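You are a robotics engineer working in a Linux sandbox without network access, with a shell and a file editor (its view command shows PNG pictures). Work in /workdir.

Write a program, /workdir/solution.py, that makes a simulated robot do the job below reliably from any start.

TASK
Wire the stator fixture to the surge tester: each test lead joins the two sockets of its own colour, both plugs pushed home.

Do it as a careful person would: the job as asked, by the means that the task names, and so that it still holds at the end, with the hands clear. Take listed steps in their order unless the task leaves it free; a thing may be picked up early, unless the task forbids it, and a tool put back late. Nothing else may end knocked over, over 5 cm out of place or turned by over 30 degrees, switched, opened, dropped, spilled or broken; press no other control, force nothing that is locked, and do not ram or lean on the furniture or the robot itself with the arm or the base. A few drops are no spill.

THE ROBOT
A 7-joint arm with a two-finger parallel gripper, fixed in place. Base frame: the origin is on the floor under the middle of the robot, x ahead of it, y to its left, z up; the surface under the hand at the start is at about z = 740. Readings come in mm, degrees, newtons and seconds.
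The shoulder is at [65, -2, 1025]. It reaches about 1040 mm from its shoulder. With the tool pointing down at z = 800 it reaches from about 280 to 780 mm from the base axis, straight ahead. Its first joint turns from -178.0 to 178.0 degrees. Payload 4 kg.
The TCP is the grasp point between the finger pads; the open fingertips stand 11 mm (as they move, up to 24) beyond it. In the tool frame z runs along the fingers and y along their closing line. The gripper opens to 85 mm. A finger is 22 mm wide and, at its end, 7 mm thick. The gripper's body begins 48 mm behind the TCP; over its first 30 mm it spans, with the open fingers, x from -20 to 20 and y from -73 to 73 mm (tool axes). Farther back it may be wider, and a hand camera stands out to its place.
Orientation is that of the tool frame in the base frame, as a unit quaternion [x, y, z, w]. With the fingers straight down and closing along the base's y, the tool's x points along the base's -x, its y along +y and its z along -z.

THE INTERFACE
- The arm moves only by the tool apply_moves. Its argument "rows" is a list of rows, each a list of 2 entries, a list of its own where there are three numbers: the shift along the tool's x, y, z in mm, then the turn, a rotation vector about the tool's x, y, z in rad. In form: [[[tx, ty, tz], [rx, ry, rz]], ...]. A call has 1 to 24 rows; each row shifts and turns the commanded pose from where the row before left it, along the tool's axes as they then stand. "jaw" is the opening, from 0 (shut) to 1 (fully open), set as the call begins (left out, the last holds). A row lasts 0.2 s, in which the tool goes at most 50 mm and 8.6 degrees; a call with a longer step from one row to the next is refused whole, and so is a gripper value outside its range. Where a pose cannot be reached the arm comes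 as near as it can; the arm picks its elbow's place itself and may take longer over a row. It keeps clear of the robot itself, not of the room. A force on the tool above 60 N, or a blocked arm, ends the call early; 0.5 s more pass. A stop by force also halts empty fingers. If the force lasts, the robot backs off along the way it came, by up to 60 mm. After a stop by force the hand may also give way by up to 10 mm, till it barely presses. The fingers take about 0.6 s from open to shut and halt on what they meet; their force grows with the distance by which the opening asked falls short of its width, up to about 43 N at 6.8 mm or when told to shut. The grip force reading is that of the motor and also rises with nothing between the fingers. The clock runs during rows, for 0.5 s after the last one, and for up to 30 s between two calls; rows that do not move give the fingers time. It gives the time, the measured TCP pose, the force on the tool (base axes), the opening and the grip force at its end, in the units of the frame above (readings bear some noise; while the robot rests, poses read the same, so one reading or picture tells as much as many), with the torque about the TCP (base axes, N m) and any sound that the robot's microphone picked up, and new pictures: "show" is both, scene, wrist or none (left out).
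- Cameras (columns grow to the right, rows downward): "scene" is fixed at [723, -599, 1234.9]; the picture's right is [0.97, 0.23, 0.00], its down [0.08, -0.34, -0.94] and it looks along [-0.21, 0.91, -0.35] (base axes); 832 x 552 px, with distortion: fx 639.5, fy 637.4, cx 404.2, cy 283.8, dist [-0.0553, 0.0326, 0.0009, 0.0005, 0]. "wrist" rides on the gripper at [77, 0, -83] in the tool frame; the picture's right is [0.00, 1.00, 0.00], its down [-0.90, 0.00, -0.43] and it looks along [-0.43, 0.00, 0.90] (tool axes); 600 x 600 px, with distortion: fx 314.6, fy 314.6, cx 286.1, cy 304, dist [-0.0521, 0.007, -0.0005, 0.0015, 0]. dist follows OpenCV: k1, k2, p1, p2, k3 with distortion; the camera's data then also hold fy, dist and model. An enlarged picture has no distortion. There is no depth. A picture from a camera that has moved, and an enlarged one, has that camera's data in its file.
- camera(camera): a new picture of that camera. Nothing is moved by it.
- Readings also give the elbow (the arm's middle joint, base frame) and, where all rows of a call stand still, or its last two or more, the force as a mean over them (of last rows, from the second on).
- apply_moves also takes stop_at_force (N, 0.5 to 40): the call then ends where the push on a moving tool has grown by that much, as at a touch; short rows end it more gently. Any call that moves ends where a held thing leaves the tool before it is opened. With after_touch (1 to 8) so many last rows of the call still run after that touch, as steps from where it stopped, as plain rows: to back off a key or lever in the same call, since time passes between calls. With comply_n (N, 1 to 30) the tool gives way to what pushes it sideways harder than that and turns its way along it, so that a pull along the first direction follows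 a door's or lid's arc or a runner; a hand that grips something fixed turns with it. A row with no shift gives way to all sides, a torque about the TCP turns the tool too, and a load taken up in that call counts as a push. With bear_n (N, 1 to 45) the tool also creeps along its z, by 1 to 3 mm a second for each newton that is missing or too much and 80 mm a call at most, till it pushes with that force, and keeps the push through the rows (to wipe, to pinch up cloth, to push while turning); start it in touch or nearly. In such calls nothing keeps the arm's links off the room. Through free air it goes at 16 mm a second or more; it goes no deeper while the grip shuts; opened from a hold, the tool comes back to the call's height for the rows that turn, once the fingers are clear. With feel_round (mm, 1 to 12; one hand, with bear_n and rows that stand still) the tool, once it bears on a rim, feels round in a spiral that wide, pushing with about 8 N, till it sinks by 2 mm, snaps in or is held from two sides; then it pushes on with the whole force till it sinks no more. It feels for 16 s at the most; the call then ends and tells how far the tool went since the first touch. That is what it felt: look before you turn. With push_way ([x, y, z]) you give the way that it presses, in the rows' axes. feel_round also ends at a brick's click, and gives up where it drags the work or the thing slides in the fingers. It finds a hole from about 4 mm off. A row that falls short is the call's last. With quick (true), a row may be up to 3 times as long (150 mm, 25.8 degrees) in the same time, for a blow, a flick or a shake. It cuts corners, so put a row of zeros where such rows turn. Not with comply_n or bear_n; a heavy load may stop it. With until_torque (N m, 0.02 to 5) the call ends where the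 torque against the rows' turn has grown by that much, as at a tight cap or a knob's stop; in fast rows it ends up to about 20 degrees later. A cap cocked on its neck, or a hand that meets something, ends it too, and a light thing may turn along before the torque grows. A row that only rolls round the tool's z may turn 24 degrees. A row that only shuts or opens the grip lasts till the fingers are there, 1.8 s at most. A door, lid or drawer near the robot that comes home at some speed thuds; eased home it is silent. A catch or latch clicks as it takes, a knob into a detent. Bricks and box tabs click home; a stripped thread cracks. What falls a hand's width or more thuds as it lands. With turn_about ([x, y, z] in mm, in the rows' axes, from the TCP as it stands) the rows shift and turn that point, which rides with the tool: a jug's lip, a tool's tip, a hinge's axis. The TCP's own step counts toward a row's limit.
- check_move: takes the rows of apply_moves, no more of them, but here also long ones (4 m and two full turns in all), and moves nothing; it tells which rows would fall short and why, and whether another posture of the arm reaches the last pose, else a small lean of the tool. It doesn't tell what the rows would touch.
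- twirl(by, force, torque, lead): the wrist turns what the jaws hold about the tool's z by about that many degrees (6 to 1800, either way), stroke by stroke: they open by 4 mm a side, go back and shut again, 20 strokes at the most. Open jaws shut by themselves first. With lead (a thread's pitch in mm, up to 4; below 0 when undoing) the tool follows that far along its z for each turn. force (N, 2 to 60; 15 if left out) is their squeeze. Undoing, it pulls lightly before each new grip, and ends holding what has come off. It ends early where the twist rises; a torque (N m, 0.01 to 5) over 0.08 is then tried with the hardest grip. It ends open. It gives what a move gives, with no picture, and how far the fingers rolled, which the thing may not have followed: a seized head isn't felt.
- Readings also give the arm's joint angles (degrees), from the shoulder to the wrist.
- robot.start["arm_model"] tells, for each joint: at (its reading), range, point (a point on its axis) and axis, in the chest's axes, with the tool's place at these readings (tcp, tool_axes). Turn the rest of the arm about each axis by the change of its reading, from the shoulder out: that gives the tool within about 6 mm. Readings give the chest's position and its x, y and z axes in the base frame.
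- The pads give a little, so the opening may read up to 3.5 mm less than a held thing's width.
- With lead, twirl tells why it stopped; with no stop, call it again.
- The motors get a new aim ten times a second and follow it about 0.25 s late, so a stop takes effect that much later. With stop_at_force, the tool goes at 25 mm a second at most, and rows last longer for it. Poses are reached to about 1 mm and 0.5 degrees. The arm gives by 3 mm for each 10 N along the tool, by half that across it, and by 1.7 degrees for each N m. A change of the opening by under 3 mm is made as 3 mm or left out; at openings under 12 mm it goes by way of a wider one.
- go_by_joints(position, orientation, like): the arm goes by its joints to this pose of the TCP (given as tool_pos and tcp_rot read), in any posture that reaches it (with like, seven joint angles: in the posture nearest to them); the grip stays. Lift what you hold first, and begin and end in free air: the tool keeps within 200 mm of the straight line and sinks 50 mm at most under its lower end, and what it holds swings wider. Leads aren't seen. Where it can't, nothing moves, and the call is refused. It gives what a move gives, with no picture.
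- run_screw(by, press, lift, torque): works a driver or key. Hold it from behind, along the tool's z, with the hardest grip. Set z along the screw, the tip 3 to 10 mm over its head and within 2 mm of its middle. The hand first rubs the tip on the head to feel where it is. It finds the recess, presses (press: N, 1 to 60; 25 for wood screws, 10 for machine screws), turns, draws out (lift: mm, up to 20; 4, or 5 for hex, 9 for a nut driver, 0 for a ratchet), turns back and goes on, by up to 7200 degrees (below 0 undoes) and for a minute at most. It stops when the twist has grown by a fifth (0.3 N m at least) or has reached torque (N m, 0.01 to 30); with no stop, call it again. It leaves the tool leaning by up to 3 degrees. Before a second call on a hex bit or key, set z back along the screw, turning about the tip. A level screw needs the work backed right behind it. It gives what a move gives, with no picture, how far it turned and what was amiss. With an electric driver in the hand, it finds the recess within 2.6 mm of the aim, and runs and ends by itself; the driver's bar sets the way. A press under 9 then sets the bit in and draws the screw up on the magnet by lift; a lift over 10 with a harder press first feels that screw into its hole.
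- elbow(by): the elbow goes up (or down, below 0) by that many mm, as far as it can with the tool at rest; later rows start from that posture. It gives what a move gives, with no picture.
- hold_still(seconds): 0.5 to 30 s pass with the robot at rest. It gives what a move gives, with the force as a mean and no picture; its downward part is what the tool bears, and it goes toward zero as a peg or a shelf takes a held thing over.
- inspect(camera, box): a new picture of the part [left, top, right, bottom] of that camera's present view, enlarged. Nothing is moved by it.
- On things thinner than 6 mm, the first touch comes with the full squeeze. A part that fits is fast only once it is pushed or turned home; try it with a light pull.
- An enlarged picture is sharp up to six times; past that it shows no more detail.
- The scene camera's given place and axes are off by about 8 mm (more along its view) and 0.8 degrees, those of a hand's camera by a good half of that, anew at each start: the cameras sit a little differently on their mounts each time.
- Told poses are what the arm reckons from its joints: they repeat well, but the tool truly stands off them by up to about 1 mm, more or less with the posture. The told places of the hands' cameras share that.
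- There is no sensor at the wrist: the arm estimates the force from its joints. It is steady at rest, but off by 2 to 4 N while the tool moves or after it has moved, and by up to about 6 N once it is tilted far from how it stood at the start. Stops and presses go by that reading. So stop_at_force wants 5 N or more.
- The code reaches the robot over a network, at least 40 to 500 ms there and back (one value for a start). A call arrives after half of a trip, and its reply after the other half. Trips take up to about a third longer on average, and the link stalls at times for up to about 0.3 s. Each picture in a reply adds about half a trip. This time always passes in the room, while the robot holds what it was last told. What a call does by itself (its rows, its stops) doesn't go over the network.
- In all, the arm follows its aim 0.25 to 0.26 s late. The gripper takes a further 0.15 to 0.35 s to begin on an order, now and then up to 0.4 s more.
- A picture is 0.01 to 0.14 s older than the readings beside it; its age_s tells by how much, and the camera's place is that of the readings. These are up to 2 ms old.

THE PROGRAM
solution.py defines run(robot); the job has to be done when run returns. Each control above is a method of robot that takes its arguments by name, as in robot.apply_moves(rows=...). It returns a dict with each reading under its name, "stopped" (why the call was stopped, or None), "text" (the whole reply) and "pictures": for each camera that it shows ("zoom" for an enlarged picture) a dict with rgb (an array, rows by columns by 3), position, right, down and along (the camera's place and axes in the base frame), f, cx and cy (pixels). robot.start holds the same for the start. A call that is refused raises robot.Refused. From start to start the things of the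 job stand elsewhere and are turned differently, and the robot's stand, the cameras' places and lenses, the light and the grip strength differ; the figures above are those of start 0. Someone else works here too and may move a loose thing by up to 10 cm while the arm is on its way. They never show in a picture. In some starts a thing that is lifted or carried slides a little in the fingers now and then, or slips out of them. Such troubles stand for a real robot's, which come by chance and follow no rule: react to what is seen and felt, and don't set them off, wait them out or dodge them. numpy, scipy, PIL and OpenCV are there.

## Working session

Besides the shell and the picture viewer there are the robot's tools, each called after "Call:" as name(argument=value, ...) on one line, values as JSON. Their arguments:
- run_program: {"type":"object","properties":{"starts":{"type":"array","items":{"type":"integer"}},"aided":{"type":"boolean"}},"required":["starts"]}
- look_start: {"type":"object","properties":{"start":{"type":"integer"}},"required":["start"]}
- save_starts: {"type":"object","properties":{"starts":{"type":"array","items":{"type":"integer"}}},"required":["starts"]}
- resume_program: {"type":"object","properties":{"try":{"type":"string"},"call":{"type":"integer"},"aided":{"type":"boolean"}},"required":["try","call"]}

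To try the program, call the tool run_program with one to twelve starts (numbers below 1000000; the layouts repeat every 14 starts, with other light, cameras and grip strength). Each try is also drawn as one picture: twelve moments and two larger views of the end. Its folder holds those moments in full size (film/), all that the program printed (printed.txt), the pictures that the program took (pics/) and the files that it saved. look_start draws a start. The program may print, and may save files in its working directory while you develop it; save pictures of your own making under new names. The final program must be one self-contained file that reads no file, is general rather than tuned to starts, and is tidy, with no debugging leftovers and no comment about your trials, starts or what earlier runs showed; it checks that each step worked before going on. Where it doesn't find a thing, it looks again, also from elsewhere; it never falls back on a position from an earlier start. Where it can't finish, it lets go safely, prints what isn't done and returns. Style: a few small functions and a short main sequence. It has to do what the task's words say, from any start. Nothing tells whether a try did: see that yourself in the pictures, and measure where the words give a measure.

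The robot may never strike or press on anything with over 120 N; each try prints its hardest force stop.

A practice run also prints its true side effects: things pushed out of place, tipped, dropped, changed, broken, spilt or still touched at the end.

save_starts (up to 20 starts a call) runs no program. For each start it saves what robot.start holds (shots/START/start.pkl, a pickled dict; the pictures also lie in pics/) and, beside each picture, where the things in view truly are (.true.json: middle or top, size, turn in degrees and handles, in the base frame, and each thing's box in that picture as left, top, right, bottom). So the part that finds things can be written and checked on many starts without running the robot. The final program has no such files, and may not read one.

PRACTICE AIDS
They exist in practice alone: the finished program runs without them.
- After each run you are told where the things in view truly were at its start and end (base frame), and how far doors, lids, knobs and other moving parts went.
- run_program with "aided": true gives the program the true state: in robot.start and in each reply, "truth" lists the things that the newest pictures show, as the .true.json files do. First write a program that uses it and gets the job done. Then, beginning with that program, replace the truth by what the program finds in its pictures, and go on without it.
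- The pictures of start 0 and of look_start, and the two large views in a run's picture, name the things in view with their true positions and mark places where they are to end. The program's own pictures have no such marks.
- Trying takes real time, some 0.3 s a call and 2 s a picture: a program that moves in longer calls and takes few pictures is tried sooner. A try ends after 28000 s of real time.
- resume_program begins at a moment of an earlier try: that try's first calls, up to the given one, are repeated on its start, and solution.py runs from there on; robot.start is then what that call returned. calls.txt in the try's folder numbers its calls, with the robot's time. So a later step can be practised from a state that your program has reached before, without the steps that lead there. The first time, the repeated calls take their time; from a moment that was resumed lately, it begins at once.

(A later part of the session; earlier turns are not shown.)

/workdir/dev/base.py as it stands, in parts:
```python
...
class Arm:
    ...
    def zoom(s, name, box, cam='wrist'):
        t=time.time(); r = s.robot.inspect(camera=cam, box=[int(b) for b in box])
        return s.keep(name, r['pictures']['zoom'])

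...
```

Call:
run_program(starts=[140000,140001,140002,140003,140004,140005,140006,140007,140008,140009,140010,140011], aided=false)

```text
start 140000: the program ran to its end; ended at 760 s after 551 calls; force stops 0; side effects: none; picture: runs/036_start140000/film.png
truly, at the start (base frame, mm): blue test lead middle [242.0, 443.0, 744.0]; blue test plug middle [260.0, 560.0, 746.0], turned -23.0 degrees; blue test plug middle [315.0, 536.0, 746.0], turned -23.0 degrees; green test lead middle [259.0, 373.0, 744.0]; green test plug middle [354.0, 443.0, 747.0], turned -68.0 degrees; green test plug middle [376.0, 388.0, 746.0], turned -68.0 degrees; red test lead middle [381.0, 233.0, 743.0]; red test plug middle [421.0, 344.0, 746.0], turned -34.0 degrees; red test plug middle [470.0, 310.0, 746.0], turned -34.0 degrees; black test lead middle [530.0, 119.0, 743.0]; black test plug middle [598.0, 215.0, 746.0], turned -50.0 degrees; black test plug middle [637.0, 169.0, 746.0], turned -50.0 degrees; yellow test lead middle [736.0, 99.0, 743.0]; yellow test plug middle [845.0, 145.0, 746.0], turned -82.0 degrees; yellow test plug middle [853.0, 86.0, 746.0], turned -82.0 degrees; surge tester middle [529.0, 482.0, 815.0], turned -45.0 degrees
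truly, at the end (base frame, mm): blue test lead middle [511.0, 317.0, 772.0]; blue test plug middle [623.0, 330.0, 788.0], turned 138.0 degrees; blue test plug middle [478.0, 432.0, 788.0], turned 136.0 degrees; green test lead middle [566.0, 260.0, 774.0]; green test plug middle [705.0, 259.0, 788.0], turned -42.0 degrees; green test plug middle [530.0, 381.0, 788.0], turned -44.0 degrees; red test lead middle [488.0, 337.0, 765.0]; red test plug middle [428.0, 483.0, 788.0], turned -44.0 degrees; red test plug middle [651.0, 307.0, 788.0], turned -42.0 degrees; black test lead middle [569.0, 262.0, 764.0]; black test plug middle [504.0, 407.0, 788.0], turned -45.0 degrees; black test plug middle [732.0, 236.0, 788.0], turned -42.0 degrees; yellow test lead middle [517.0, 313.0, 776.0]; yellow test plug middle [678.0, 283.0, 788.0], turned -42.0 degrees; yellow test plug middle [453.0, 457.0, 788.0], turned -45.0 degrees; stator fixture middle [758.0, 374.0, 781.0], turned -41.0 degrees

start 140001: the program ran to its end; ended at 743 s after 521 calls; force stops 0; side effects: none; picture: runs/036_start140001/film.png
truly, at the start (base frame, mm): blue test lead middle [86.0, 441.0, 744.0]; blue test plug middle [125.0, 557.0, 746.0], turned -30.0 degrees; blue test plug middle [174.0, 513.0, 746.0], turned -36.0 degrees; green test lead middle [149.0, 446.0, 743.0]; green test plug middle [254.0, 498.0, 746.0], turned -80.0 degrees; green test plug middle [269.0, 440.0, 746.0], turned -75.0 degrees; red test lead middle [279.0, 286.0, 743.0]; red test plug middle [348.0, 381.0, 746.0], turned -51.0 degrees; red test plug middle [386.0, 335.0, 746.0], turned -51.0 degrees; black test lead middle [422.0, 103.0, 744.0]; black test plug middle [481.0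, 212.0, 746.0], turned -41.0 degrees; black test plug middle [517.0, 163.0, 746.0], turned -37.0 degrees; yellow test lead middle [420.0, 37.0, 743.0]; yellow test plug middle [527.0, 89.0, 747.0], turned -78.0 degrees; yellow test plug middle [531.0, 47.0, 746.0], turned -68.0 degrees
truly, at the end (base frame, mm): blue test lead middle [385.0, 358.0, 770.0]; blue test plug middle [516.0, 378.0, 788.0], turned -58.0 degrees; blue test plug middle [373.0, 467.0, 788.0], turned -45.0 degrees; green test lead middle [440.0, 308.0, 772.0]; green test plug middle [423.0, 417.0, 788.0], turned -44.0 degrees; green test plug middle [573.0, 286.0, 788.0], turned -58.0 degrees; red test lead middle [367.0, 373.0, 764.0]; red test plug middle [321.0, 518.0, 788.0], turned -44.0 degrees; red test plug middle [534.0, 347.0, 788.0], turned -58.0 degrees; black test lead middle [450.0, 313.0, 774.0]; black test plug middle [593.0, 256.0, 788.0], turned -58.0 degrees; black test plug middle [398.0, 442.0, 788.0], turned -44.0 degrees; yellow test lead middle [393.0, 347.0, 769.0]; yellow test plug middle [554.0, 316.0, 788.0], turned -58.0 degrees; yellow test plug middle [347.0, 492.0, 788.0], turned -45.0 degrees; stator fixture middle [656.0, 381.0, 781.0], turned -58.0 degrees

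start 140002: the program ran to its end; ended at 694 s after 462 calls; force stops 0; side effects: none; picture: runs/036_start140002/film.png
truly, at the start (base frame, mm): blue test lead middle [175.0, 506.0, 743.0]; blue test plug middle [238.0, 605.0, 746.0], turned -47.0 degrees; blue test plug middle [279.0, 561.0, 746.0], turned -47.0 degrees; green test lead middle [251.0, 372.0, 743.0]; green test plug middle [273.0, 488.0, 746.0], turned -26.0 degrees; green test plug middle [327.0, 462.0, 746.0], turned -26.0 degrees; red test lead middle [276.0, 268.0, 743.0]; red test plug middle [357.0, 354.0, 746.0], turned -58.0 degrees; red test plug middle [389.0, 303.0, 746.0], turned -58.0 degrees; black test lead middle [499.0, -20.0, 744.0]; black test plug middle [472.0, 95.0, 746.0], turned 2.0 degrees; black test plug middle [532.0, 93.0, 747.0], turned -9.0 degrees; yellow test lead middle [534.0, -18.0, 744.0]; yellow test plug middle [631.0, 50.0, 746.0], turned -69.0 degrees; yellow test plug middle [650.0, -6.0, 746.0], turned -67.0 degrees; surge tester middle [493.0, 447.0, 815.0], turned -45.0 degrees
truly, at the end (base frame, mm): blue test lead middle [442.0, 284.0, 773.0]; blue test plug middle [569.0, 305.0, 788.0], turned -57.0 degrees; blue test plug middle [443.0, 397.0, 788.0], turned -45.0 degrees; green test lead middle [488.0, 243.0, 772.0]; green test plug middle [628.0, 215.0, 788.0], turned -58.0 degrees; green test plug middle [494.0, 346.0, 788.0], turned -46.0 degrees; red test lead middle [426.0, 301.0, 765.0]; red test plug middle [392.0, 447.0, 788.0], turned -44.0 degrees; red test plug middle [589.0, 275.0, 788.0], turned -57.0 degrees; black test lead middle [490.0, 218.0, 765.0]; black test plug middle [469.0, 371.0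, 788.0], turned -45.0 degrees; black test plug middle [648.0, 184.0, 788.0], turned -57.0 degrees; yellow test lead middle [465.0, 284.0, 779.0]; yellow test plug middle [418.0, 422.0, 788.0], turned -44.0 degrees; yellow test plug middle [608.0, 245.0, 788.0], turned -58.0 degrees; surge tester middle [493.0, 447.0, 815.0], turned -45.0 degrees

start 140003: the program ran to its end; ended at 708 s after 501 calls; force stops 0; side effects: none; picture: runs/036_start140003/film.png
truly, at the start (base frame, mm): blue test lead middle [256.0, 378.0, 743.0]; blue test plug middle [310.0, 483.0, 746.0], turned -42.0 degrees; blue test plug middle [355.0, 442.0, 746.0], turned -42.0 degrees; green test lead middle [302.0, 260.0, 743.0]; green test plug middle [362.0, 362.0, 746.0], turned -45.0 degrees; green test plug middle [404.0, 319.0, 746.0], turned -45.0 degrees; red test lead middle [364.0, 190.0, 743.0]; red test plug middle [438.0, 282.0, 746.0], turned -53.0 degrees; red test plug middle [474.0, 234.0, 746.0], turned -53.0 degrees; black test lead middle [459.0, -22.0, 742.0]; black test plug middle [482.0, 94.0, 746.0], turned -26.0 degrees; black test plug middle [536.0, 68.0, 746.0], turned -26.0 degrees; yellow test lead middle [575.0, -80.0, 743.0]; yellow test plug middle [667.0, -5.0, 746.0], turned -65.0 degrees; yellow test plug middle [692.0, -59.0, 746.0], turned -65.0 degrees
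truly, at the end (base frame, mm): blue test lead middle [495.0, 250.0, 772.0]; blue test plug middle [626.0, 274.0, 788.0], turned -53.0 degrees; blue test plug middle [478.0, 360.0, 788.0], turned -45.0 degrees; green test lead middle [555.0, 192.0, 766.0]; green test plug middle [690.0, 188.0, 788.0], turned -53.0 degrees; green test plug middle [530.0, 310.0, 788.0], turned -44.0 degrees; red test lead middle [480.0, 269.0, 765.0]; red test plug middle [428.0, 412.0, 788.0], turned -44.0 degrees; red test plug middle [647.0, 246.0, 788.0], turned -53.0 degrees; black test lead middle [564.0, 205.0, 777.0]; black test plug middle [713.0, 160.0, 788.0], turned -53.0 degrees; black test plug middle [504.0, 336.0, 788.0], turned -44.0 degrees; yellow test lead middle [505.0, 244.0, 775.0]; yellow test plug middle [669.0, 217.0, 788.0], turned -53.0 degrees; yellow test plug middle [453.0, 387.0, 788.0], turned -45.0 degrees; stator fixture middle [766.0, 290.0, 781.0], turned -53.0 degrees
Trying again: the move was cut short.
Trying again: the move was cut short.

start 140004: the program ran to its end; ended at 733 s after 520 calls; force stops 0; side effects: none; picture: runs/036_start140004/film.png
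truly, at the start (base frame, mm): blue test lead middle [135.0, 632.0, 743.0]; blue test plug middle [241.0, 684.0, 746.0], turned -79.0 degrees; blue test plug middle [253.0, 625.0, 746.0], turned -79.0 degrees; green test lead middle [228.0, 335.0, 743.0]; green test plug middle [235.0, 454.0, 746.0], turned -18.0 degrees; green test plug middle [292.0, 435.0, 746.0], turned -18.0 degrees; red test lead middle [323.0, 277.0, 743.0]; red test plug middle [380.0, 379.0, 746.0], turned -43.0 degrees; red test plug middle [425.0, 338.0, 746.0], turned -43.0 degrees; black test lead middle [376.0, 207.0, 743.0]; black test plug middle [468.0, 282.0, 746.0], turned -67.0 degrees; black test plug middle [492.0, 227.0, 746.0], turned -67.0 degrees; yellow test lead middle [662.0, 54.0, 743.0]; yellow test plug middle [653.0, 172.0, 746.0], turned -11.0 degrees; yellow test plug middle [712.0, 161.0, 746.0], turned -11.0 degrees
truly, at the end (base frame, mm): blue test lead middle [360.0, 345.0, 777.0]; blue test plug middle [482.0, 353.0, 788.0], turned -46.0 degrees; blue test plug middle [373.0, 467.0, 788.0], turned -45.0 degrees; green test lead middle [430.0, 289.0, 767.0]; green test plug middle [557.0, 275.0, 788.0], turned -47.0 degrees; green test plug middle [424.0, 416.0, 788.0], turned -44.0 degrees; red test lead middle [354.0, 363.0, 764.0]; red test plug middle [322.0, 518.0, 788.0], turned -45.0 degrees; red test plug middle [507.0, 327.0, 788.0], turned -46.0 degrees; black test lead middle [428.0, 285.0, 766.0]; black test plug middle [398.0, 442.0, 788.0], turned -45.0 degrees; black test plug middle [582.0, 249.0, 788.0], turned -46.0 degrees; yellow test lead middle [383.0, 340.0, 777.0]; yellow test plug middle [531.0, 301.0, 788.0], turned -46.0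 degrees; yellow test plug middle [347.0, 493.0, 788.0], turned -44.0 degrees; stator fixture middle [619.0, 386.0, 781.0], turned -46.0 degrees

start 140005: the program ran to its end; ended at 660 s after 472 calls; force stops 0; side effects: none; picture: runs/036_start140005/film.png
truly, at the start (base frame, mm): blue test lead middle [405.0, 59.0, 743.0]; blue test plug middle [485.0, 147.0, 746.0], turned -57.0 degrees; blue test plug middle [517.0, 96.0, 746.0], turned -57.0 degrees; green test lead middle [342.0, -92.0, 743.0]; green test plug middle [435.0, -19.0, 746.0], turned -66.0 degrees; green test plug middle [459.0, -73.0, 746.0], turned -66.0 degrees; red test lead middle [328.0, -187.0, 743.0]; red test plug middle [430.0, -127.0, 746.0], turned -74.0 degrees; red test plug middle [446.0, -185.0, 746.0], turned -74.0 degrees; black test lead middle [253.0, -285.0, 742.0]; black test plug middle [371.0, -270.0, 746.0], turned -97.0 degrees; black test plug middle [363.0, -329.0, 746.0], turned -97.0 degrees; yellow test lead middle [422.0, -563.0, 743.0]; yellow test plug middle [540.0, -567.0, 746.0], turned -107.0 degrees; yellow test plug middle [523.0, -624.0, 746.0], turned -107.0 degrees; surge tester middle [615.0, -133.0, 815.0], turned -90.0 degrees
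truly, at the end (base frame, mm): blue test lead middle [439.0, -212.0, 771.0]; blue test plug middle [510.0, -303.0, 788.0], turned -88.0 degrees; blue test plug middle [544.0, -134.0, 788.0], turned -89.0 degrees; green test lead middle [462.0, -309.0, 774.0]; green test plug middle [546.0, -206.0, 788.0], turned -89.0 degrees; green test plug middle [515.0, -411.0, 788.0], turned -87.0 degrees; red test lead middle [471.0, -199.0, 773.0]; red test plug middle [512.0, -339.0, 788.0], turned -88.0 degrees; black test lead middle [450.0, -306.0, 765.0]; black test plug middle [545.0, -170.0, 788.0], turned -89.0 degrees; black test plug middle [516.0, -447.0, 788.0], turned -88.0 degrees; yellow test lead middle [456.0, -235.0, 775.0]; yellow test plug middle [514.0, -375.0, 788.0], turned -88.0 degrees; stator fixture middle [635.0, -369.0, 781.0], turned -87.0 degrees; surge tester middle [616.0, -133.0, 815.0], turned -89.0 degrees

start 140006: the program ran to its end; ended at 755 s after 534 calls; force stops 0; side effects: none; picture: runs/036_start140006/film.png
truly, at the start (base frame, mm): blue test lead middle [161.0, 407.0, 741.0]; blue test plug middle [208.0, 514.0, 746.0], turned -39.0 degrees; blue test plug middle [256.0, 478.0, 747.0], turned -40.0 degrees; green test lead middle [244.0, 468.0, 751.0]; green test plug middle [316.0, 563.0, 746.0], turned -73.0 degrees; green test plug middle [334.0, 506.0, 746.0], turned -73.0 degrees; red test lead middle [325.0, 384.0, 743.0]; red test plug middle [388.0, 483.0, 746.0], turned -47.0 degrees; red test plug middle [429.0, 439.0, 746.0], turned -47.0 degrees; black test lead middle [416.0, 218.0, 743.0]; black test plug middle [452.0, 331.0, 746.0], turned -32.0 degrees; black test plug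 middle [503.0, 299.0, 746.0], turned -32.0 degrees; yellow test lead middle [583.0, 19.0, 743.0]; yellow test plug middle [605.0, 136.0, 746.0], turned -25.0 degrees; yellow test plug middle [659.0, 110.0, 746.0], turned -25.0 degrees
truly, at the end (base frame, mm): blue test lead middle [430.0, 407.0, 772.0]; blue test plug middle [443.0, 538.0, 788.0], turned -45.0 degrees; blue test plug middle [540.0, 401.0, 788.0], turned 133.0 degrees; green test lead middle [491.0, 358.0, 776.0]; green test plug middle [614.0, 323.0, 788.0], turned -47.0 degrees; green test plug middle [494.0, 486.0, 788.0], turned -45.0 degrees; red test lead middle [417.0, 428.0, 764.0]; red test plug middle [392.0, 588.0, 788.0], turned -44.0 degrees; red test plug middle [565.0, 375.0, 788.0], turned -47.0 degrees; black test lead middle [492.0, 348.0, 766.0]; black test plug middle [468.0, 512.0, 788.0], turned -45.0 degrees; black test plug middle [639.0, 297.0, 788.0], turned -47.0 degrees; yellow test lead middle [446.0, 403.0, 779.0]; yellow test plug middle [590.0, 349.0, 788.0], turned -47.0 degrees; yellow test plug middle [417.0, 563.0, 788.0], turned -45.0 degrees; stator fixture middle [678.0, 432.0, 781.0], turned -47.0 degrees

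start 140007: the program ran to its end; ended at 643 s after 437 calls; force stops 0; side effects: none; picture: runs/036_start140007/film.png
truly, at the start (base frame, mm): blue test lead middle [286.0, 517.0, 743.0]; blue test plug middle [329.0, 627.0, 746.0], turned -36.0 degrees; blue test plug middle [378.0, 592.0, 746.0], turned -36.0 degrees; green test lead middle [282.0, 386.0, 743.0]; green test plug middle [339.0, 490.0, 746.0], turned -44.0 degrees; green test plug middle [383.0, 448.0, 746.0], turned -44.0 degrees; red test lead middle [422.0, 218.0, 743.0]; red test plug middle [470.0, 325.0, 746.0], turned -39.0 degrees; red test plug middle [517.0, 288.0, 746.0], turned -39.0 degrees; black test lead middle [521.0, 41.0, 743.0]; black test plug middle [595.0, 133.0, 746.0], turned -53.0 degrees; black test plug middle [631.0, 85.0, 746.0], turned -53.0 degrees; yellow test lead middle [646.0, -13.0, 743.0]; yellow test plug middle [730.0, 71.0, 746.0], turned -60.0 degrees; yellow test plug middle [760.0, 19.0, 746.0], turned -60.0 degrees
truly, at the end (base frame, mm): blue test lead middle [503.0, 273.0, 778.0]; blue test plug middle [631.0, 267.0, 788.0], turned -54.0 degrees; blue test plug middle [514.0, 397.0, 788.0], turned -45.0 degrees; green test lead middle [566.0, 210.0, 770.0]; green test plug middle [695.0, 180.0, 788.0], turned -55.0 degrees; green test plug middle [564.0, 345.0, 788.0], turned -45.0 degrees; red test lead middle [496.0, 289.0, 764.0]; red test plug middle [463.0, 447.0, 788.0], turned -44.0 degrees; red test plug middle [652.0, 238.0, 788.0], turned -54.0 degrees; black test lead middle [564.0, 207.0, 765.0]; black test plug middle [539.0, 370.0, 788.0], turned -45.0 degrees; black test plug middle [716.0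, 151.0, 788.0], turned -54.0 degrees; yellow test lead middle [524.0, 265.0, 777.0]; yellow test plug middle [673.0, 209.0, 788.0], turned -54.0 degrees; yellow test plug middle [488.0, 421.0, 788.0], turned -44.0 degrees; stator fixture middle [772.0, 280.0, 781.0], turned -54.0 degrees

start 140008: the program ran to its end; ended at 783 s after 551 calls; force stops 0; side effects: none; picture: runs/036_start140008/film.png
truly, at the start (base frame, mm): blue test lead middle [213.0, 641.0, 743.0]; blue test plug middle [298.0, 722.0, 746.0], turned -62.0 degrees; blue test plug middle [327.0, 669.0, 746.0], turned -62.0 degrees; green test lead middle [269.0, 400.0, 743.0]; green test plug middle [339.0, 496.0, 746.0], turned -51.0 degrees; green test plug middle [377.0, 449.0, 746.0], turned -51.0 degrees; red test lead middle [360.0, 364.0, 743.0]; red test plug middle [448.0, 443.0, 746.0], turned -63.0 degrees; red test plug middle [475.0, 389.0, 746.0], turned -63.0 degrees; black test lead middle [524.0, 126.0, 743.0]; black test plug middle [528.0, 244.0, 746.0], turned -17.0 degrees; black test plug middle [586.0, 227.0, 746.0], turned -17.0 degrees; yellow test lead middle [685.0, 154.0, 743.0]; yellow test plug middle [793.0, 202.0, 746.0], turned -80.0 degrees; yellow test plug middle [803.0, 143.0, 746.0], turned -80.0 degrees; surge tester middle [529.0, 553.0, 815.0], turned -45.0 degrees
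truly, at the end (base frame, mm): blue test lead middle [466.0, 394.0, 780.0]; blue test plug middle [598.0, 419.0, 788.0], turned -64.0 degrees; blue test plug middle [479.0, 503.0, 788.0], turned -45.0 degrees; green test lead middle [529.0, 344.0, 768.0]; green test plug middle [529.0, 451.0, 788.0], turned -45.0 degrees; green test plug middle [647.0, 322.0, 788.0], turned -64.0 degrees; red test lead middle [459.0, 404.0, 763.0]; red test plug middle [428.0, 553.0, 788.0], turned -44.0 degrees; red test plug middle [614.0, 386.0, 788.0], turned -64.0 degrees; black test lead middle [524.0, 339.0, 772.0]; black test plug middle [663.0, 290.0, 788.0], turned -64.0 degrees; black test plug middle [504.0, 477.0, 788.0], turned -45.0 degrees; yellow test lead middle [482.0, 388.0, 775.0]; yellow test plug middle [631.0, 355.0, 788.0], turned -64.0 degrees; yellow test plug middle [453.0, 528.0, 788.0], turned -44.0 degrees; stator fixture middle [740.0, 408.0, 781.0], turned -64.0 degrees
Trying again: the move was cut short.

start 140009: the program ran to its end; ended at 1055 s after 687 calls; force stops 0; side effects: none; picture: runs/036_start140009/film.png
truly, at the start (base frame, mm): blue test lead middle [387.0, 186.0, 743.0]; blue test plug middle [501.0, 216.0, 746.0], turned -90.0 degrees; blue test plug middle [501.0, 156.0, 746.0], turned -90.0 degrees; green test lead middle [373.0, -34.0, 743.0]; green test plug middle [470.0, 32.0, 746.0], turned -70.0 degrees; green test plug middle [490.0, -24.0, 746.0], turned -70.0 degrees; red test lead middle [328.0, -58.0, 744.0]; red test plug middle [444.0, -73.0, 747.0], turned -112.0 degrees; red test plug middle [420.0, -135.0, 746.0], turned -115.0 degrees; black test lead middle [368.0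, -354.0, 743.0]; black test plug middle [486.0, -357.0, 746.0], turned -107.0 degrees; black test plug middle [469.0, -415.0, 746.0], turned -107.0 degrees; yellow test lead middle [356.0, -463.0, 743.0]; yellow test plug middle [471.0, -489.0, 746.0], turned -118.0 degrees; yellow test plug middle [444.0, -542.0, 746.0], turned -118.0 degrees; surge tester middle [615.0, -83.0, 815.0], turned -90.0 degrees
truly, at the end (base frame, mm): blue test lead middle [471.0, -178.0, 783.0]; blue test plug middle [577.0, -257.0, 788.0], turned -99.0 degrees; green test lead middle [474.0, -262.0, 778.0]; green test plug middle [555.0, -161.0, 788.0], turned -85.0 degrees; green test plug middle [560.0, -364.0, 788.0], turned 80.0 degrees; red test lead middle [474.0, -157.0, 766.0]; red test plug middle [572.0, -293.0, 788.0], turned -100.0 degrees; black test lead middle [482.0, -260.0, 770.0]; black test plug middle [554.0, -399.0, 788.0], turned -100.0 degrees; black test plug middle [554.0, -125.0, 788.0], turned -85.0 degrees; yellow test lead middle [480.0, -191.0, 785.0]; yellow test plug middle [565.0, -328.0, 788.0], turned -100.0 degrees; stator fixture middle [685.0, -348.0, 781.0], turned -99.0 degrees; surge tester middle [622.0, -83.0, 815.0], turned -86.0 degrees
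Trying again: the plug did not snap home.

start 140010: the program ran to its end; ended at 885 s after 632 calls; force stops 0; side effects: none; picture: runs/036_start140010/film.png
truly, at the start (base frame, mm): blue test lead middle [141.0, 578.0, 743.0]; blue test plug middle [195.0, 683.0, 746.0], turned -42.0 degrees; blue test plug middle [240.0, 642.0, 746.0], turned -42.0 degrees; green test lead middle [192.0, 410.0, 743.0]; green test plug middle [236.0, 520.0, 746.0], turned -37.0 degrees; green test plug middle [284.0, 484.0, 746.0], turned -37.0 degrees; red test lead middle [310.0, 304.0, 743.0]; red test plug middle [321.0, 421.0, 746.0], turned -20.0 degrees; red test plug middle [378.0, 401.0, 746.0], turned -20.0 degrees; black test lead middle [383.0, 151.0, 743.0]; black test plug middle [485.0, 212.0, 746.0], turned -74.0 degrees; black test plug middle [501.0, 154.0, 746.0], turned -74.0 degrees; yellow test lead middle [483.0, 87.0, 743.0]; yellow test plug middle [578.0, 158.0, 746.0], turned -68.0 degrees; yellow test plug middle [600.0, 103.0, 746.0], turned -68.0 degrees; surge tester middle [423.0, 518.0, 815.0], turned -45.0 degrees
truly, at the end (base frame, mm): blue test lead middle [367.0, 345.0, 782.0]; blue test plug middle [495.0, 358.0, 788.0], turned -52.0 degrees; blue test plug middle [373.0, 467.0, 788.0], turned -45.0 degrees; green test lead middle [434.0, 288.0, 774.0]; green test plug middle [423.0, 416.0, 788.0], turned -44.0 degrees; green test plug middle [562.0, 273.0, 788.0], turned 127.0 degrees; red test lead middle [358.0, 366.0, 765.0]; red test plug middle [322.0, 518.0, 788.0], turned -45.0 degrees; red test plug middle [518.0, 330.0, 788.0], turned -53.0 degrees; black test lead middle [431.0, 293.0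, 768.0]; black test plug middle [584.0, 245.0, 788.0], turned -53.0 degrees; black test plug middle [398.0, 442.0, 788.0], turned -45.0 degrees; yellow test lead middle [388.0, 344.0, 784.0]; yellow test plug middle [539.0, 301.0, 788.0], turned -53.0 degrees; yellow test plug middle [347.0, 493.0, 788.0], turned -44.0 degrees; surge tester middle [423.0, 518.0, 815.0], turned -45.0 degrees
Trying again: the plug does not lie as it was seen.
Trying again: the plug does not lie as it was seen.

start 140011: the program ran to its end; ended at 852 s after 472 calls; force stops 0; side effects: none; picture: runs/036_start140011/film.png
truly, at the start (base frame, mm): blue test lead middle [421.0, 35.0, 743.0]; blue test plug middle [532.0, 74.0, 746.0], turned -86.0 degrees; blue test plug middle [537.0, 14.0, 746.0], turned -86.0 degrees; green test lead middle [330.0, -27.0, 743.0]; green test plug middle [447.0, -40.0, 746.0], turned -111.0 degrees; green test plug middle [426.0, -96.0, 746.0], turned -111.0 degrees; red test lead middle [391.0, -250.0, 743.0]; red test plug middle [487.0, -180.0, 746.0], turned -69.0 degrees; red test plug middle [509.0, -236.0, 746.0], turned -69.0 degrees; black test lead middle [325.0, -343.0, 743.0]; black test plug middle [429.0, -287.0, 746.0], turned -77.0 degrees; black test plug middle [443.0, -345.0, 746.0], turned -77.0 degrees; yellow test lead middle [236.0, -501.0, 740.0]; yellow test plug middle [352.0, -478.0, 746.0], turned -93.0 degrees; yellow test plug middle [349.0, -537.0, 746.0], turned -93.0 degrees
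truly, at the end (base frame, mm): blue test lead middle [491.0, -223.0, 772.0]; blue test plug middle [609.0, -298.0, 788.0], turned -110.0 degrees; blue test plug middle [543.0, -133.0, 788.0], turned -90.0 degrees; green test lead middle [477.0, -301.0, 765.0]; green test plug middle [572.0, -399.0, 788.0], turned -110.0 degrees; green test plug middle [544.0, -205.0, 788.0], turned -89.0 degrees; red test lead middle [487.0, -196.0, 764.0]; red test plug middle [544.0, -61.0, 788.0], turned -90.0 degrees; red test plug middle [597.0, -332.0, 788.0], turned -110.0 degrees; black test lead middle [463.0, -296.0, 765.0]; black test plug middle [543.0, -169.0, 788.0], turned -90.0 degrees; black test plug middle [560.0, -433.0, 788.0], turned -110.0 degrees; yellow test lead middle [481.0, -229.0, 777.0]; yellow test plug middle [585.0, -366.0, 788.0], turned -110.0 degrees; yellow test plug middle [544.0, -97.0, 788.0], turned -90.0 degrees; surge tester middle [615.0, -133.0, 815.0], turned -90.0 degrees
```

```bash
cd /workdir && cat > dev/last2.py <<'EOF'
import sys, glob, os
from PIL import Image, ImageDraw
out, size, *runs = sys.argv[1:]
size = int(size)
tiles = []
for d in runs:
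    zs = sorted(glob.glob(d + '/pics/*zoom.png'), key=lambda p: int(os.path.basename(p).split('_')[0]))[-2:]
    for z in zs:
        im = Image.open(z).convert('RGB').resize((size, size), Image.LANCZOS)
        ImageDraw.Draw(im).text((4, 4), d.split('start')[-1] + ' ' + os.path.basename(z), fill=(255, 0, 255))
        tiles.append(im)
cols = 4
rows = (len(tiles) + cols - 1) // cols
m = Image.new('RGB', (cols * size, rows * size))
for i, t in enumerate(tiles):
    m.paste(t, (i % cols * size, i // cols * size))
m.save(out)
EOF
python dev/last2.py v/fa.png 480 runs/036_start14000[0-5]; python dev/last2.py v/fb.png 480 runs/036_start14000[6-9] runs/036_start14001[01]
```

```text
(no output)
```

View /workdir/v/fa.png

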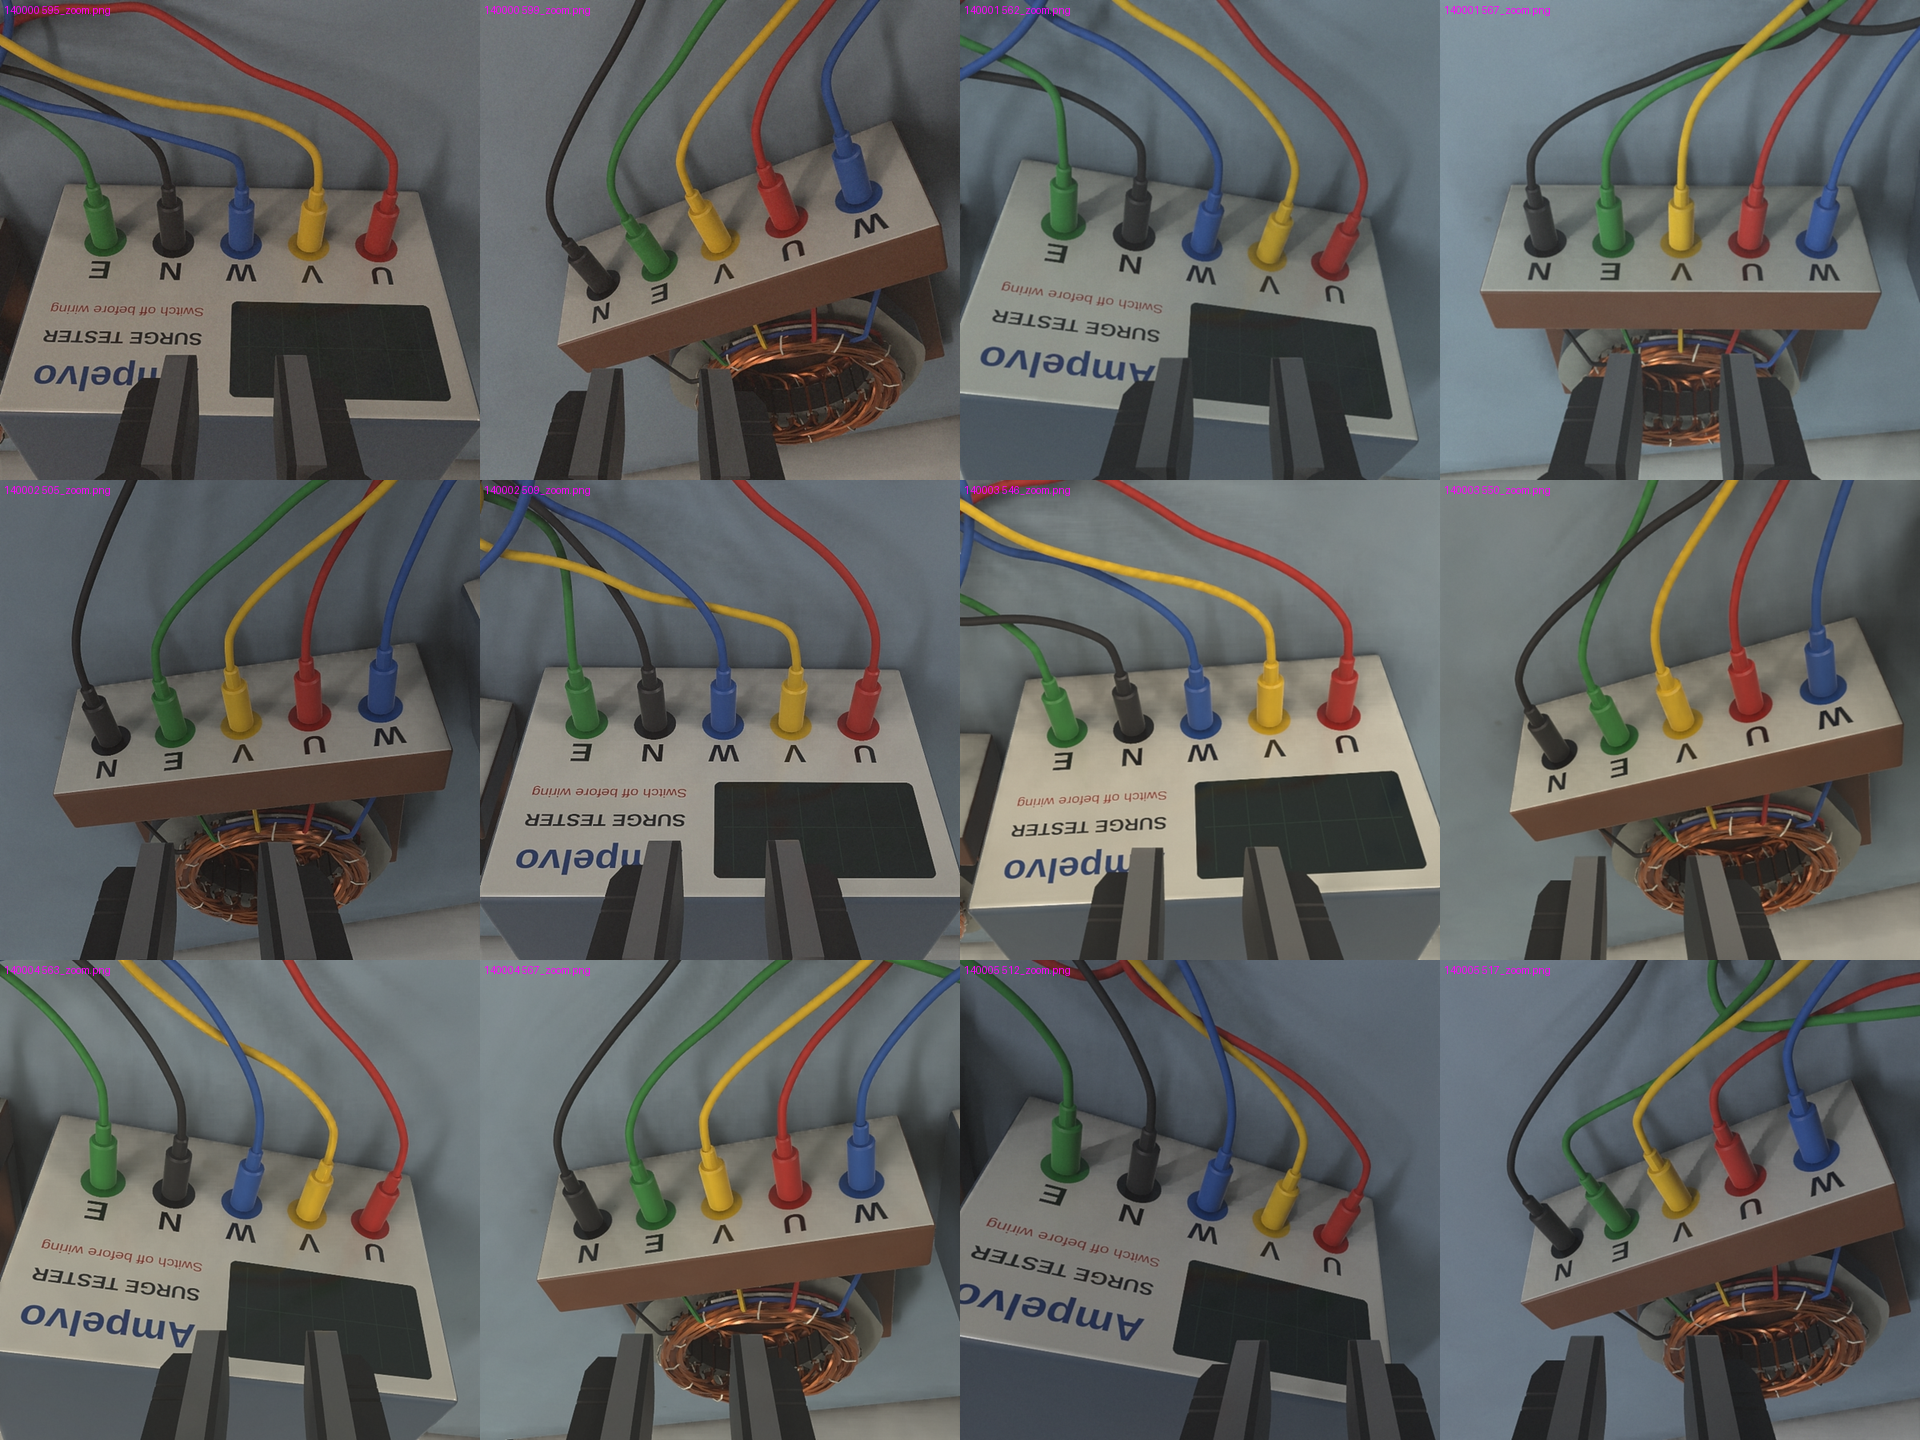

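View /workdir/v/fb.png

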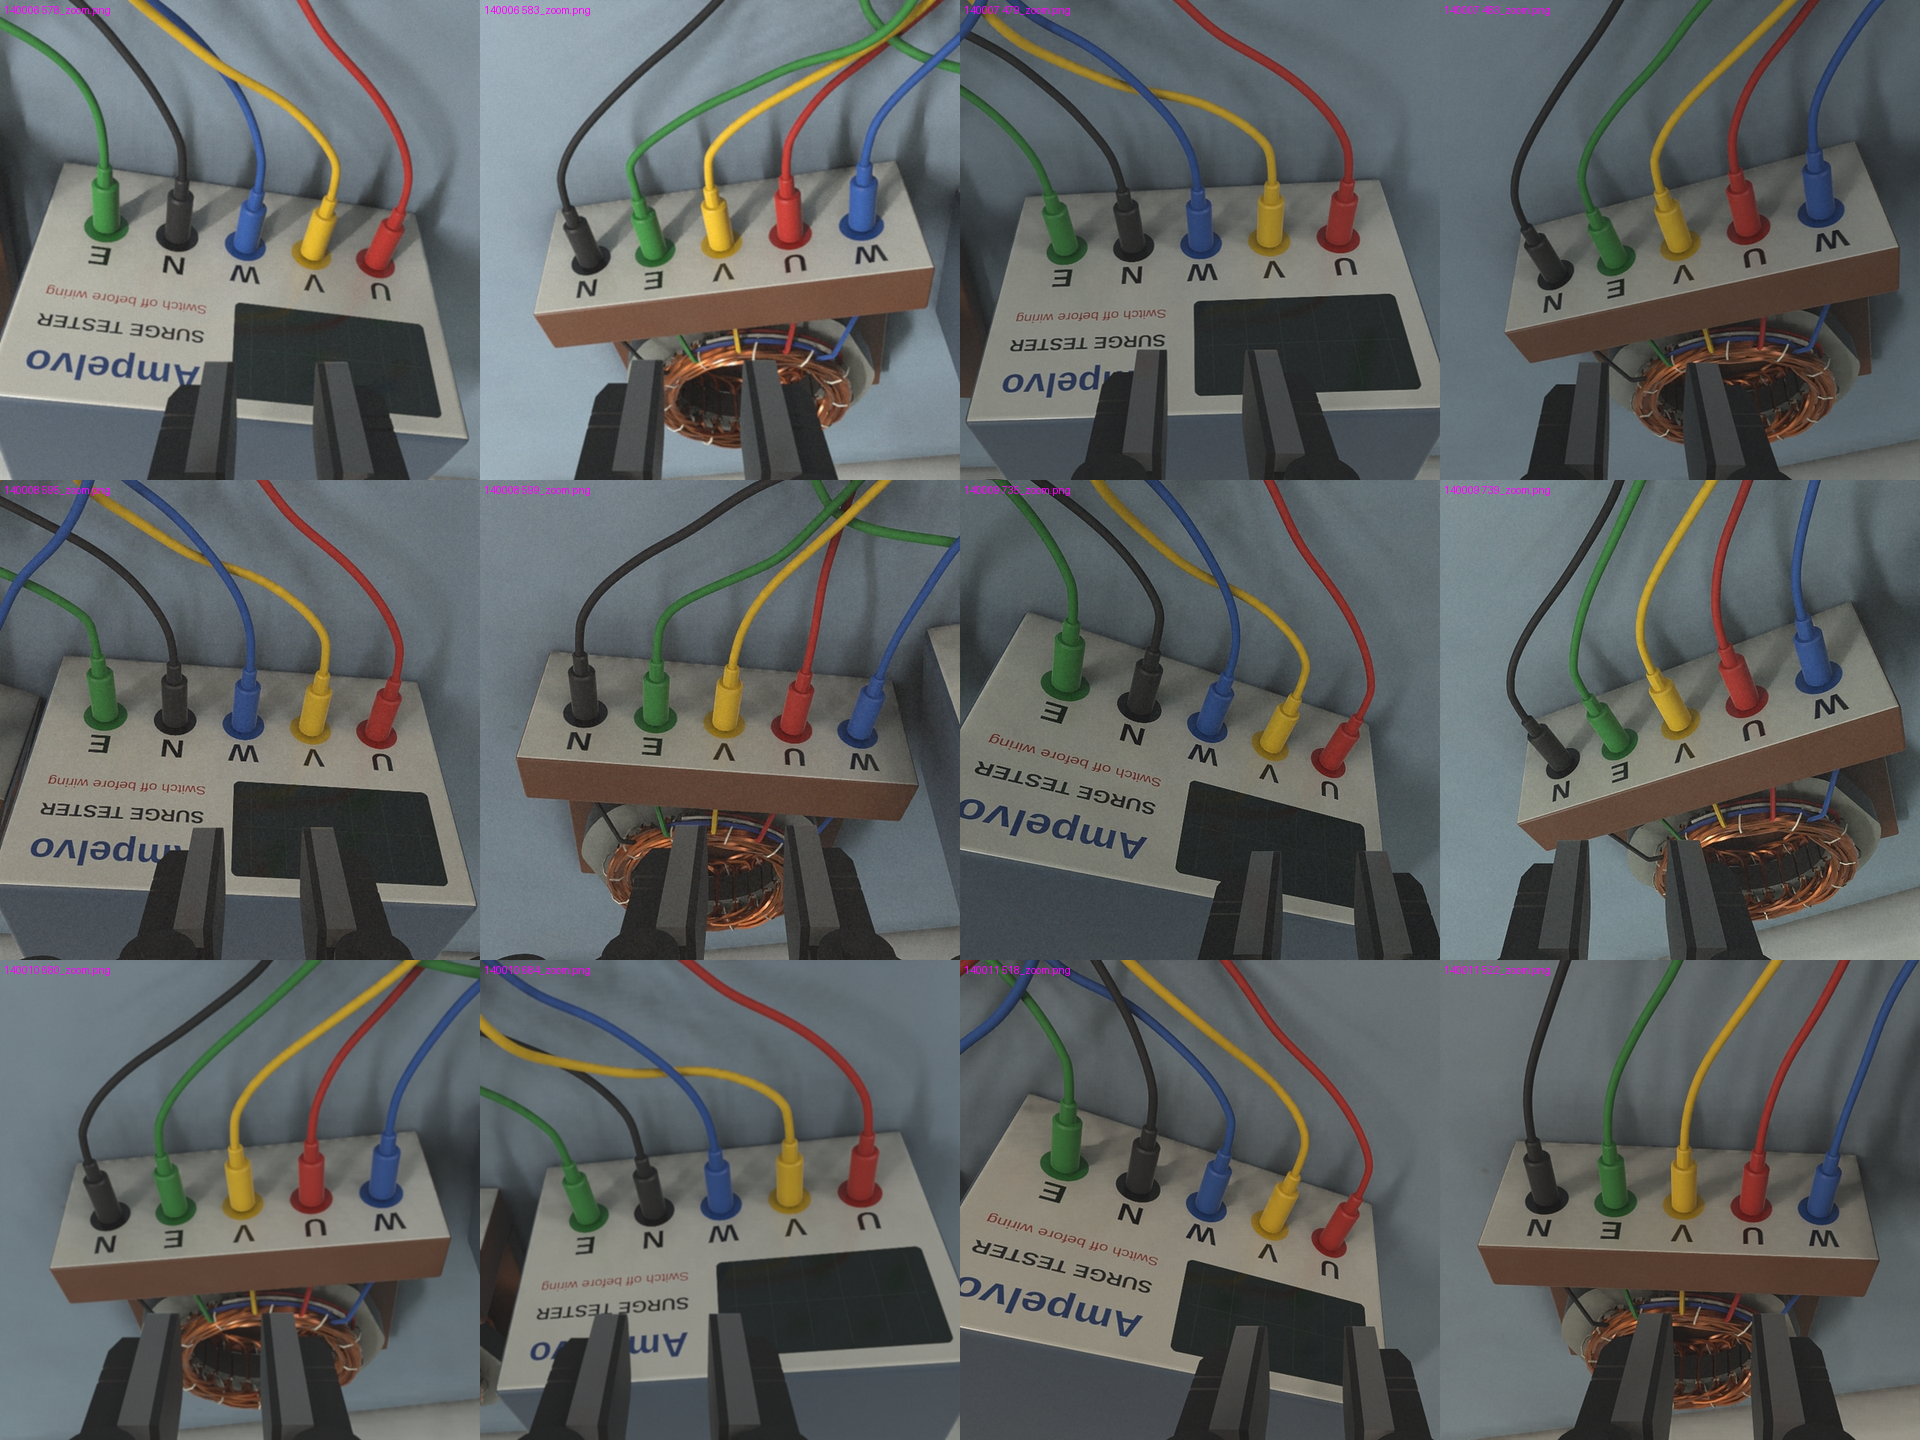

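```bash
cd /workdir && ls runs/036_start140003 | head; head -c 900 runs/036_start140003/calls.txt; echo; for s in 140003 140008 140009 140010; do echo == $s; cat runs/036_start$s/printed.txt | cut -c1-200 | tail -5; grep -n -i "stop\b\|left\|thud\|stopped" runs/036_start$s/calls.txt | grep -v stop_at_force | head; done; cat dev/pm.py
```

```text
calls.txt
film
film.png
pics
printed.txt
solution.py
1 0.1 s check_move
2 1.9 s apply_moves
3 2.0 s camera
4 3.3 s check_move
5 6.1 s apply_moves
6 6.2 s camera
7 7.3 s check_move
8 10.0 s apply_moves
9 10.2 s camera
10 11.8 s check_move
11 13.6 s apply_moves
12 13.7 s camera
13 14.4 s check_move
14 17.1 s apply_moves
15 17.3 s camera
16 18.9 s check_move
17 19.9 s apply_moves
18 22.5 s apply_moves
19 22.6 s inspect
20 24.3 s apply_moves
21 25.8 s apply_moves
22 27.0 s apply_moves
23 35.4 s apply_moves
24 35.5 s camera
25 38.8 s apply_moves
26 38.9 s inspect
27 40.6 s apply_moves
28 41.4 s apply_moves
29 43.0 s apply_moves
30 43.8 s apply_moves
31 44.6 s apply_moves
32 45.4 s apply_moves
33 46.3 s apply_moves
34 47.1 s apply_moves
35 47.9 s apply_moves
36 48.7 s apply_moves
37 49.5 s apply_moves
38 50.4 s apply_moves
39 51.3 s apply_moves
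40 52.1 s apply_moves
41 53.0 s apply_moves
42 53.8 s apply_moves
43 54.6 s apply_moves
44 55.4 s appl
== 140003
Trying again: the move was cut short.
Trying again: the move was cut short.
== 140008
Trying again: the move was cut short.
== 140009
Trying again: the plug did not snap home.
== 140010
Trying again: the plug does not lie as it was seen.
Trying again: the plug does not lie as it was seen.
import sys,glob,cv2,numpy as np
# pm.py cols size run:n n ... : montage of a run's own pictures (pics/), upright -> v/m.png
cols,size=int(sys.argv[1]),int(sys.argv[2]); t=[]
for a in sys.argv[3:]:
    if ':' in a: d,a=a.split(':')
    f=sorted(glob.glob('/workdir/runs/%s/pics/%03d_*.png'%(d,int(a))))[-1]
    im=cv2.imread(f)[::-1,::-1].astype(float); im=np.clip(im*(150/max(60,np.percentile(im,70))),0,255).astype(np.uint8)
    im=cv2.resize(im,(size,size),interpolation=cv2.INTER_AREA); cv2.putText(im,d[9:]+' '+a,(3,14),0,.5,(0,255,255),1); t.append(im)
while len(t)%cols: t.append(t[0]*0)
cv2.imwrite('/workdir/v/m.png',np.vstack([np.hstack(t[i:i+cols]) for i in range(0,len(t),cols)]))
```

```bash
cd /workdir && for s in 140003 140008 140009; do echo == $s; python - <<EOF
import itertools
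L=[l.split() for l in open('runs/036_start$s/calls.txt')]
ab={'check_move':'k','apply_moves':'m','camera':'C','inspect':'Z','elbow':'e','go_by_joints':'J'}
out=[]
for k,g in itertools.groupby(L,key=lambda l:l[3]):
    g=list(g)
    if k=='check_move': continue
    out.append(ab.get(k,k)+(str(len(g)) if k=='apply_moves' else '@'+g[0][0]))
print(' '.join(out))
EOF
done; ls runs/036_start140003/pics | grep png | tr '\n' ' '
```

```text
== 140003
m1 C@3 m1 C@6 m1 C@9 m1 C@12 m1 C@15 m2 Z@19 m4 C@24 m1 Z@26 m29 m1 C@58 m1 e@61 m1 Z@63 m4 C@68 m1 Z@70 m24 m1 C@97 m2 Z@101 m6 C@108 m1 Z@110 m28 m1 C@141 m1 e@144 m1 Z@146 m8 C@155 m1 Z@157 m27 m1 e@187 C@188 m1 e@191 m4 m1 C@198 Z@199 m1 C@202 Z@203 m1 C@206 m1 e@209 m4 m1 C@216 Z@217 m1 C@220 Z@221 m1 C@224 m1 e@227 m1 Z@229 m6 C@236 m1 Z@238 m29 m1 C@270 m1 J@272 m2 Z@275 m8 C@284 m1 Z@286 m29 m1 C@318 m2 Z@322 m5 C@328 m1 Z@330 m28 m1 C@361 m2 Z@365 m5 C@371 m1 Z@373 m28 m1 e@404 C@405 m1 e@408 m1 Z@410 m7 C@418 m1 Z@420 m28 m1 C@451 m2 Z@455 m6 C@462 m1 Z@464 m29 m1 C@496 Z@497 m1 C@500 Z@501
== 140008
m1 C@3 m1 C@6 m1 C@9 m1 C@12 m1 C@15 m1 C@18 m1 C@21 m2 Z@25 m5 C@31 m1 Z@33 m27 m1 C@63 m2 Z@67 m6 C@74 m1 Z@76 m28 m1 C@107 m2 Z@111 m4 C@116 m1 Z@118 m27 m1 C@148 m1 J@150 m1 e@152 m1 Z@154 m6 C@161 m1 Z@163 m28 m1 C@194 m2 Z@198 m7 C@206 m1 Z@208 m29 m1 C@240 m1 C@243 m1 C@246 m2 C@250 m17 C@268 m1 Z@270 m29 m1 C@302 m2 Z@306 m5 C@312 m1 Z@314 m29 m1 C@346 m2 Z@350 m10 m1 C@363 Z@364 m1 C@367 Z@368 m1 C@371 m2 Z@375 m5 C@381 m1 Z@383 m28 m1 C@414 m2 Z@418 m4 C@423 m1 Z@425 m27 m1 C@455 m2 Z@459 m7 C@467 m1 Z@469 m29 m1 C@501 m2 Z@505 m6 C@512 m1 Z@514 m29 m1 C@546 Z@547 m1 C@550 Z@551
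== 140009
m1 e@3 C@4 m1 e@7 C@8 m1 C@11 m1 C@14 m1 J@17 m1 C@19 m1 C@22 m2 Z@26 m8 C@35 m1 Z@37 m28 m1 C@68 m2 Z@72 m4 C@77 m1 Z@79 m25 m1 C@107 m2 Z@111 m4 C@116 m1 Z@118 m29 m1 C@150 m2 Z@154 m5 C@160 m1 Z@162 m30 m1 e@195 C@196 m2 Z@200 m7 C@208 m1 Z@210 m30 m1 C@243 m1 C@246 m1 C@249 m1 e@252 C@253 m1 e@256 m1 C@258 m16 C@275 m1 Z@277 m35 m1 C@315 Z@316 m2 C@320 m9 m1 C@332 Z@333 m1 C@336 Z@337 m1 C@340 m1 e@343 C@344 m1 C@347 m2 C@351 m18 C@370 m1 Z@372 m31 m1 C@406 m1 C@409 m1 C@412 m2 C@416 m16 C@433 m1 Z@435 m26 m1 C@464 m2 Z@468 m5 C@474 m1 Z@476 m27 m1 C@506 m2 Z@510 m4 C@515 m1 Z@517 m27 m1 C@547 m2 Z@551 m7 C@559 m1 Z@561 m29 m1 C@593 m2 Z@597 m4 C@602 m1 Z@604 m29 m1 C@636 m1 e@639 m1 Z@641 m7 C@649 m1 Z@651 m28 m1 C@682 Z@683 m1 C@686 Z@687
000_scene.png 000_wrist.png 003_wrist.png 007_wrist.png 010_wrist.png 014_wrist.png 018_wrist.png 023_zoom.png 029_wrist.png 031_zoom.png 069_wrist.png 075_zoom.png 082_wrist.png 084_zoom.png 116_wrist.png 120_zoom.png 130_wrist.png 132_zoom.png 167_wrist.png 172_zoom.png 183_wrist.png 185_zoom.png 219_wrist.png 230_wrist.png 231_zoom.png 234_wrist.png 235_zoom.png 238_wrist.png 249_wrist.png 250_zoom.png 253_wrist.png 254_zoom.png 257_wrist.png 263_zoom.png 271_wrist.png 273_zoom.png 307_wrist.png 312_zoom.png 323_wrist.png 325_zoom.png 358_wrist.png 362_zoom.png 369_wrist.png 371_zoom.png 404_wrist.png 408_zoom.png 415_wrist.png 417_zoom.png 450_wrist.png 455_zoom.png 464_wrist.png 466_zoom.png 498_wrist.png 502_zoom.png 510_wrist.png 512_zoom.png 545_wrist.png 546_zoom.png 549_wrist.png 550_zoom.png 
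```

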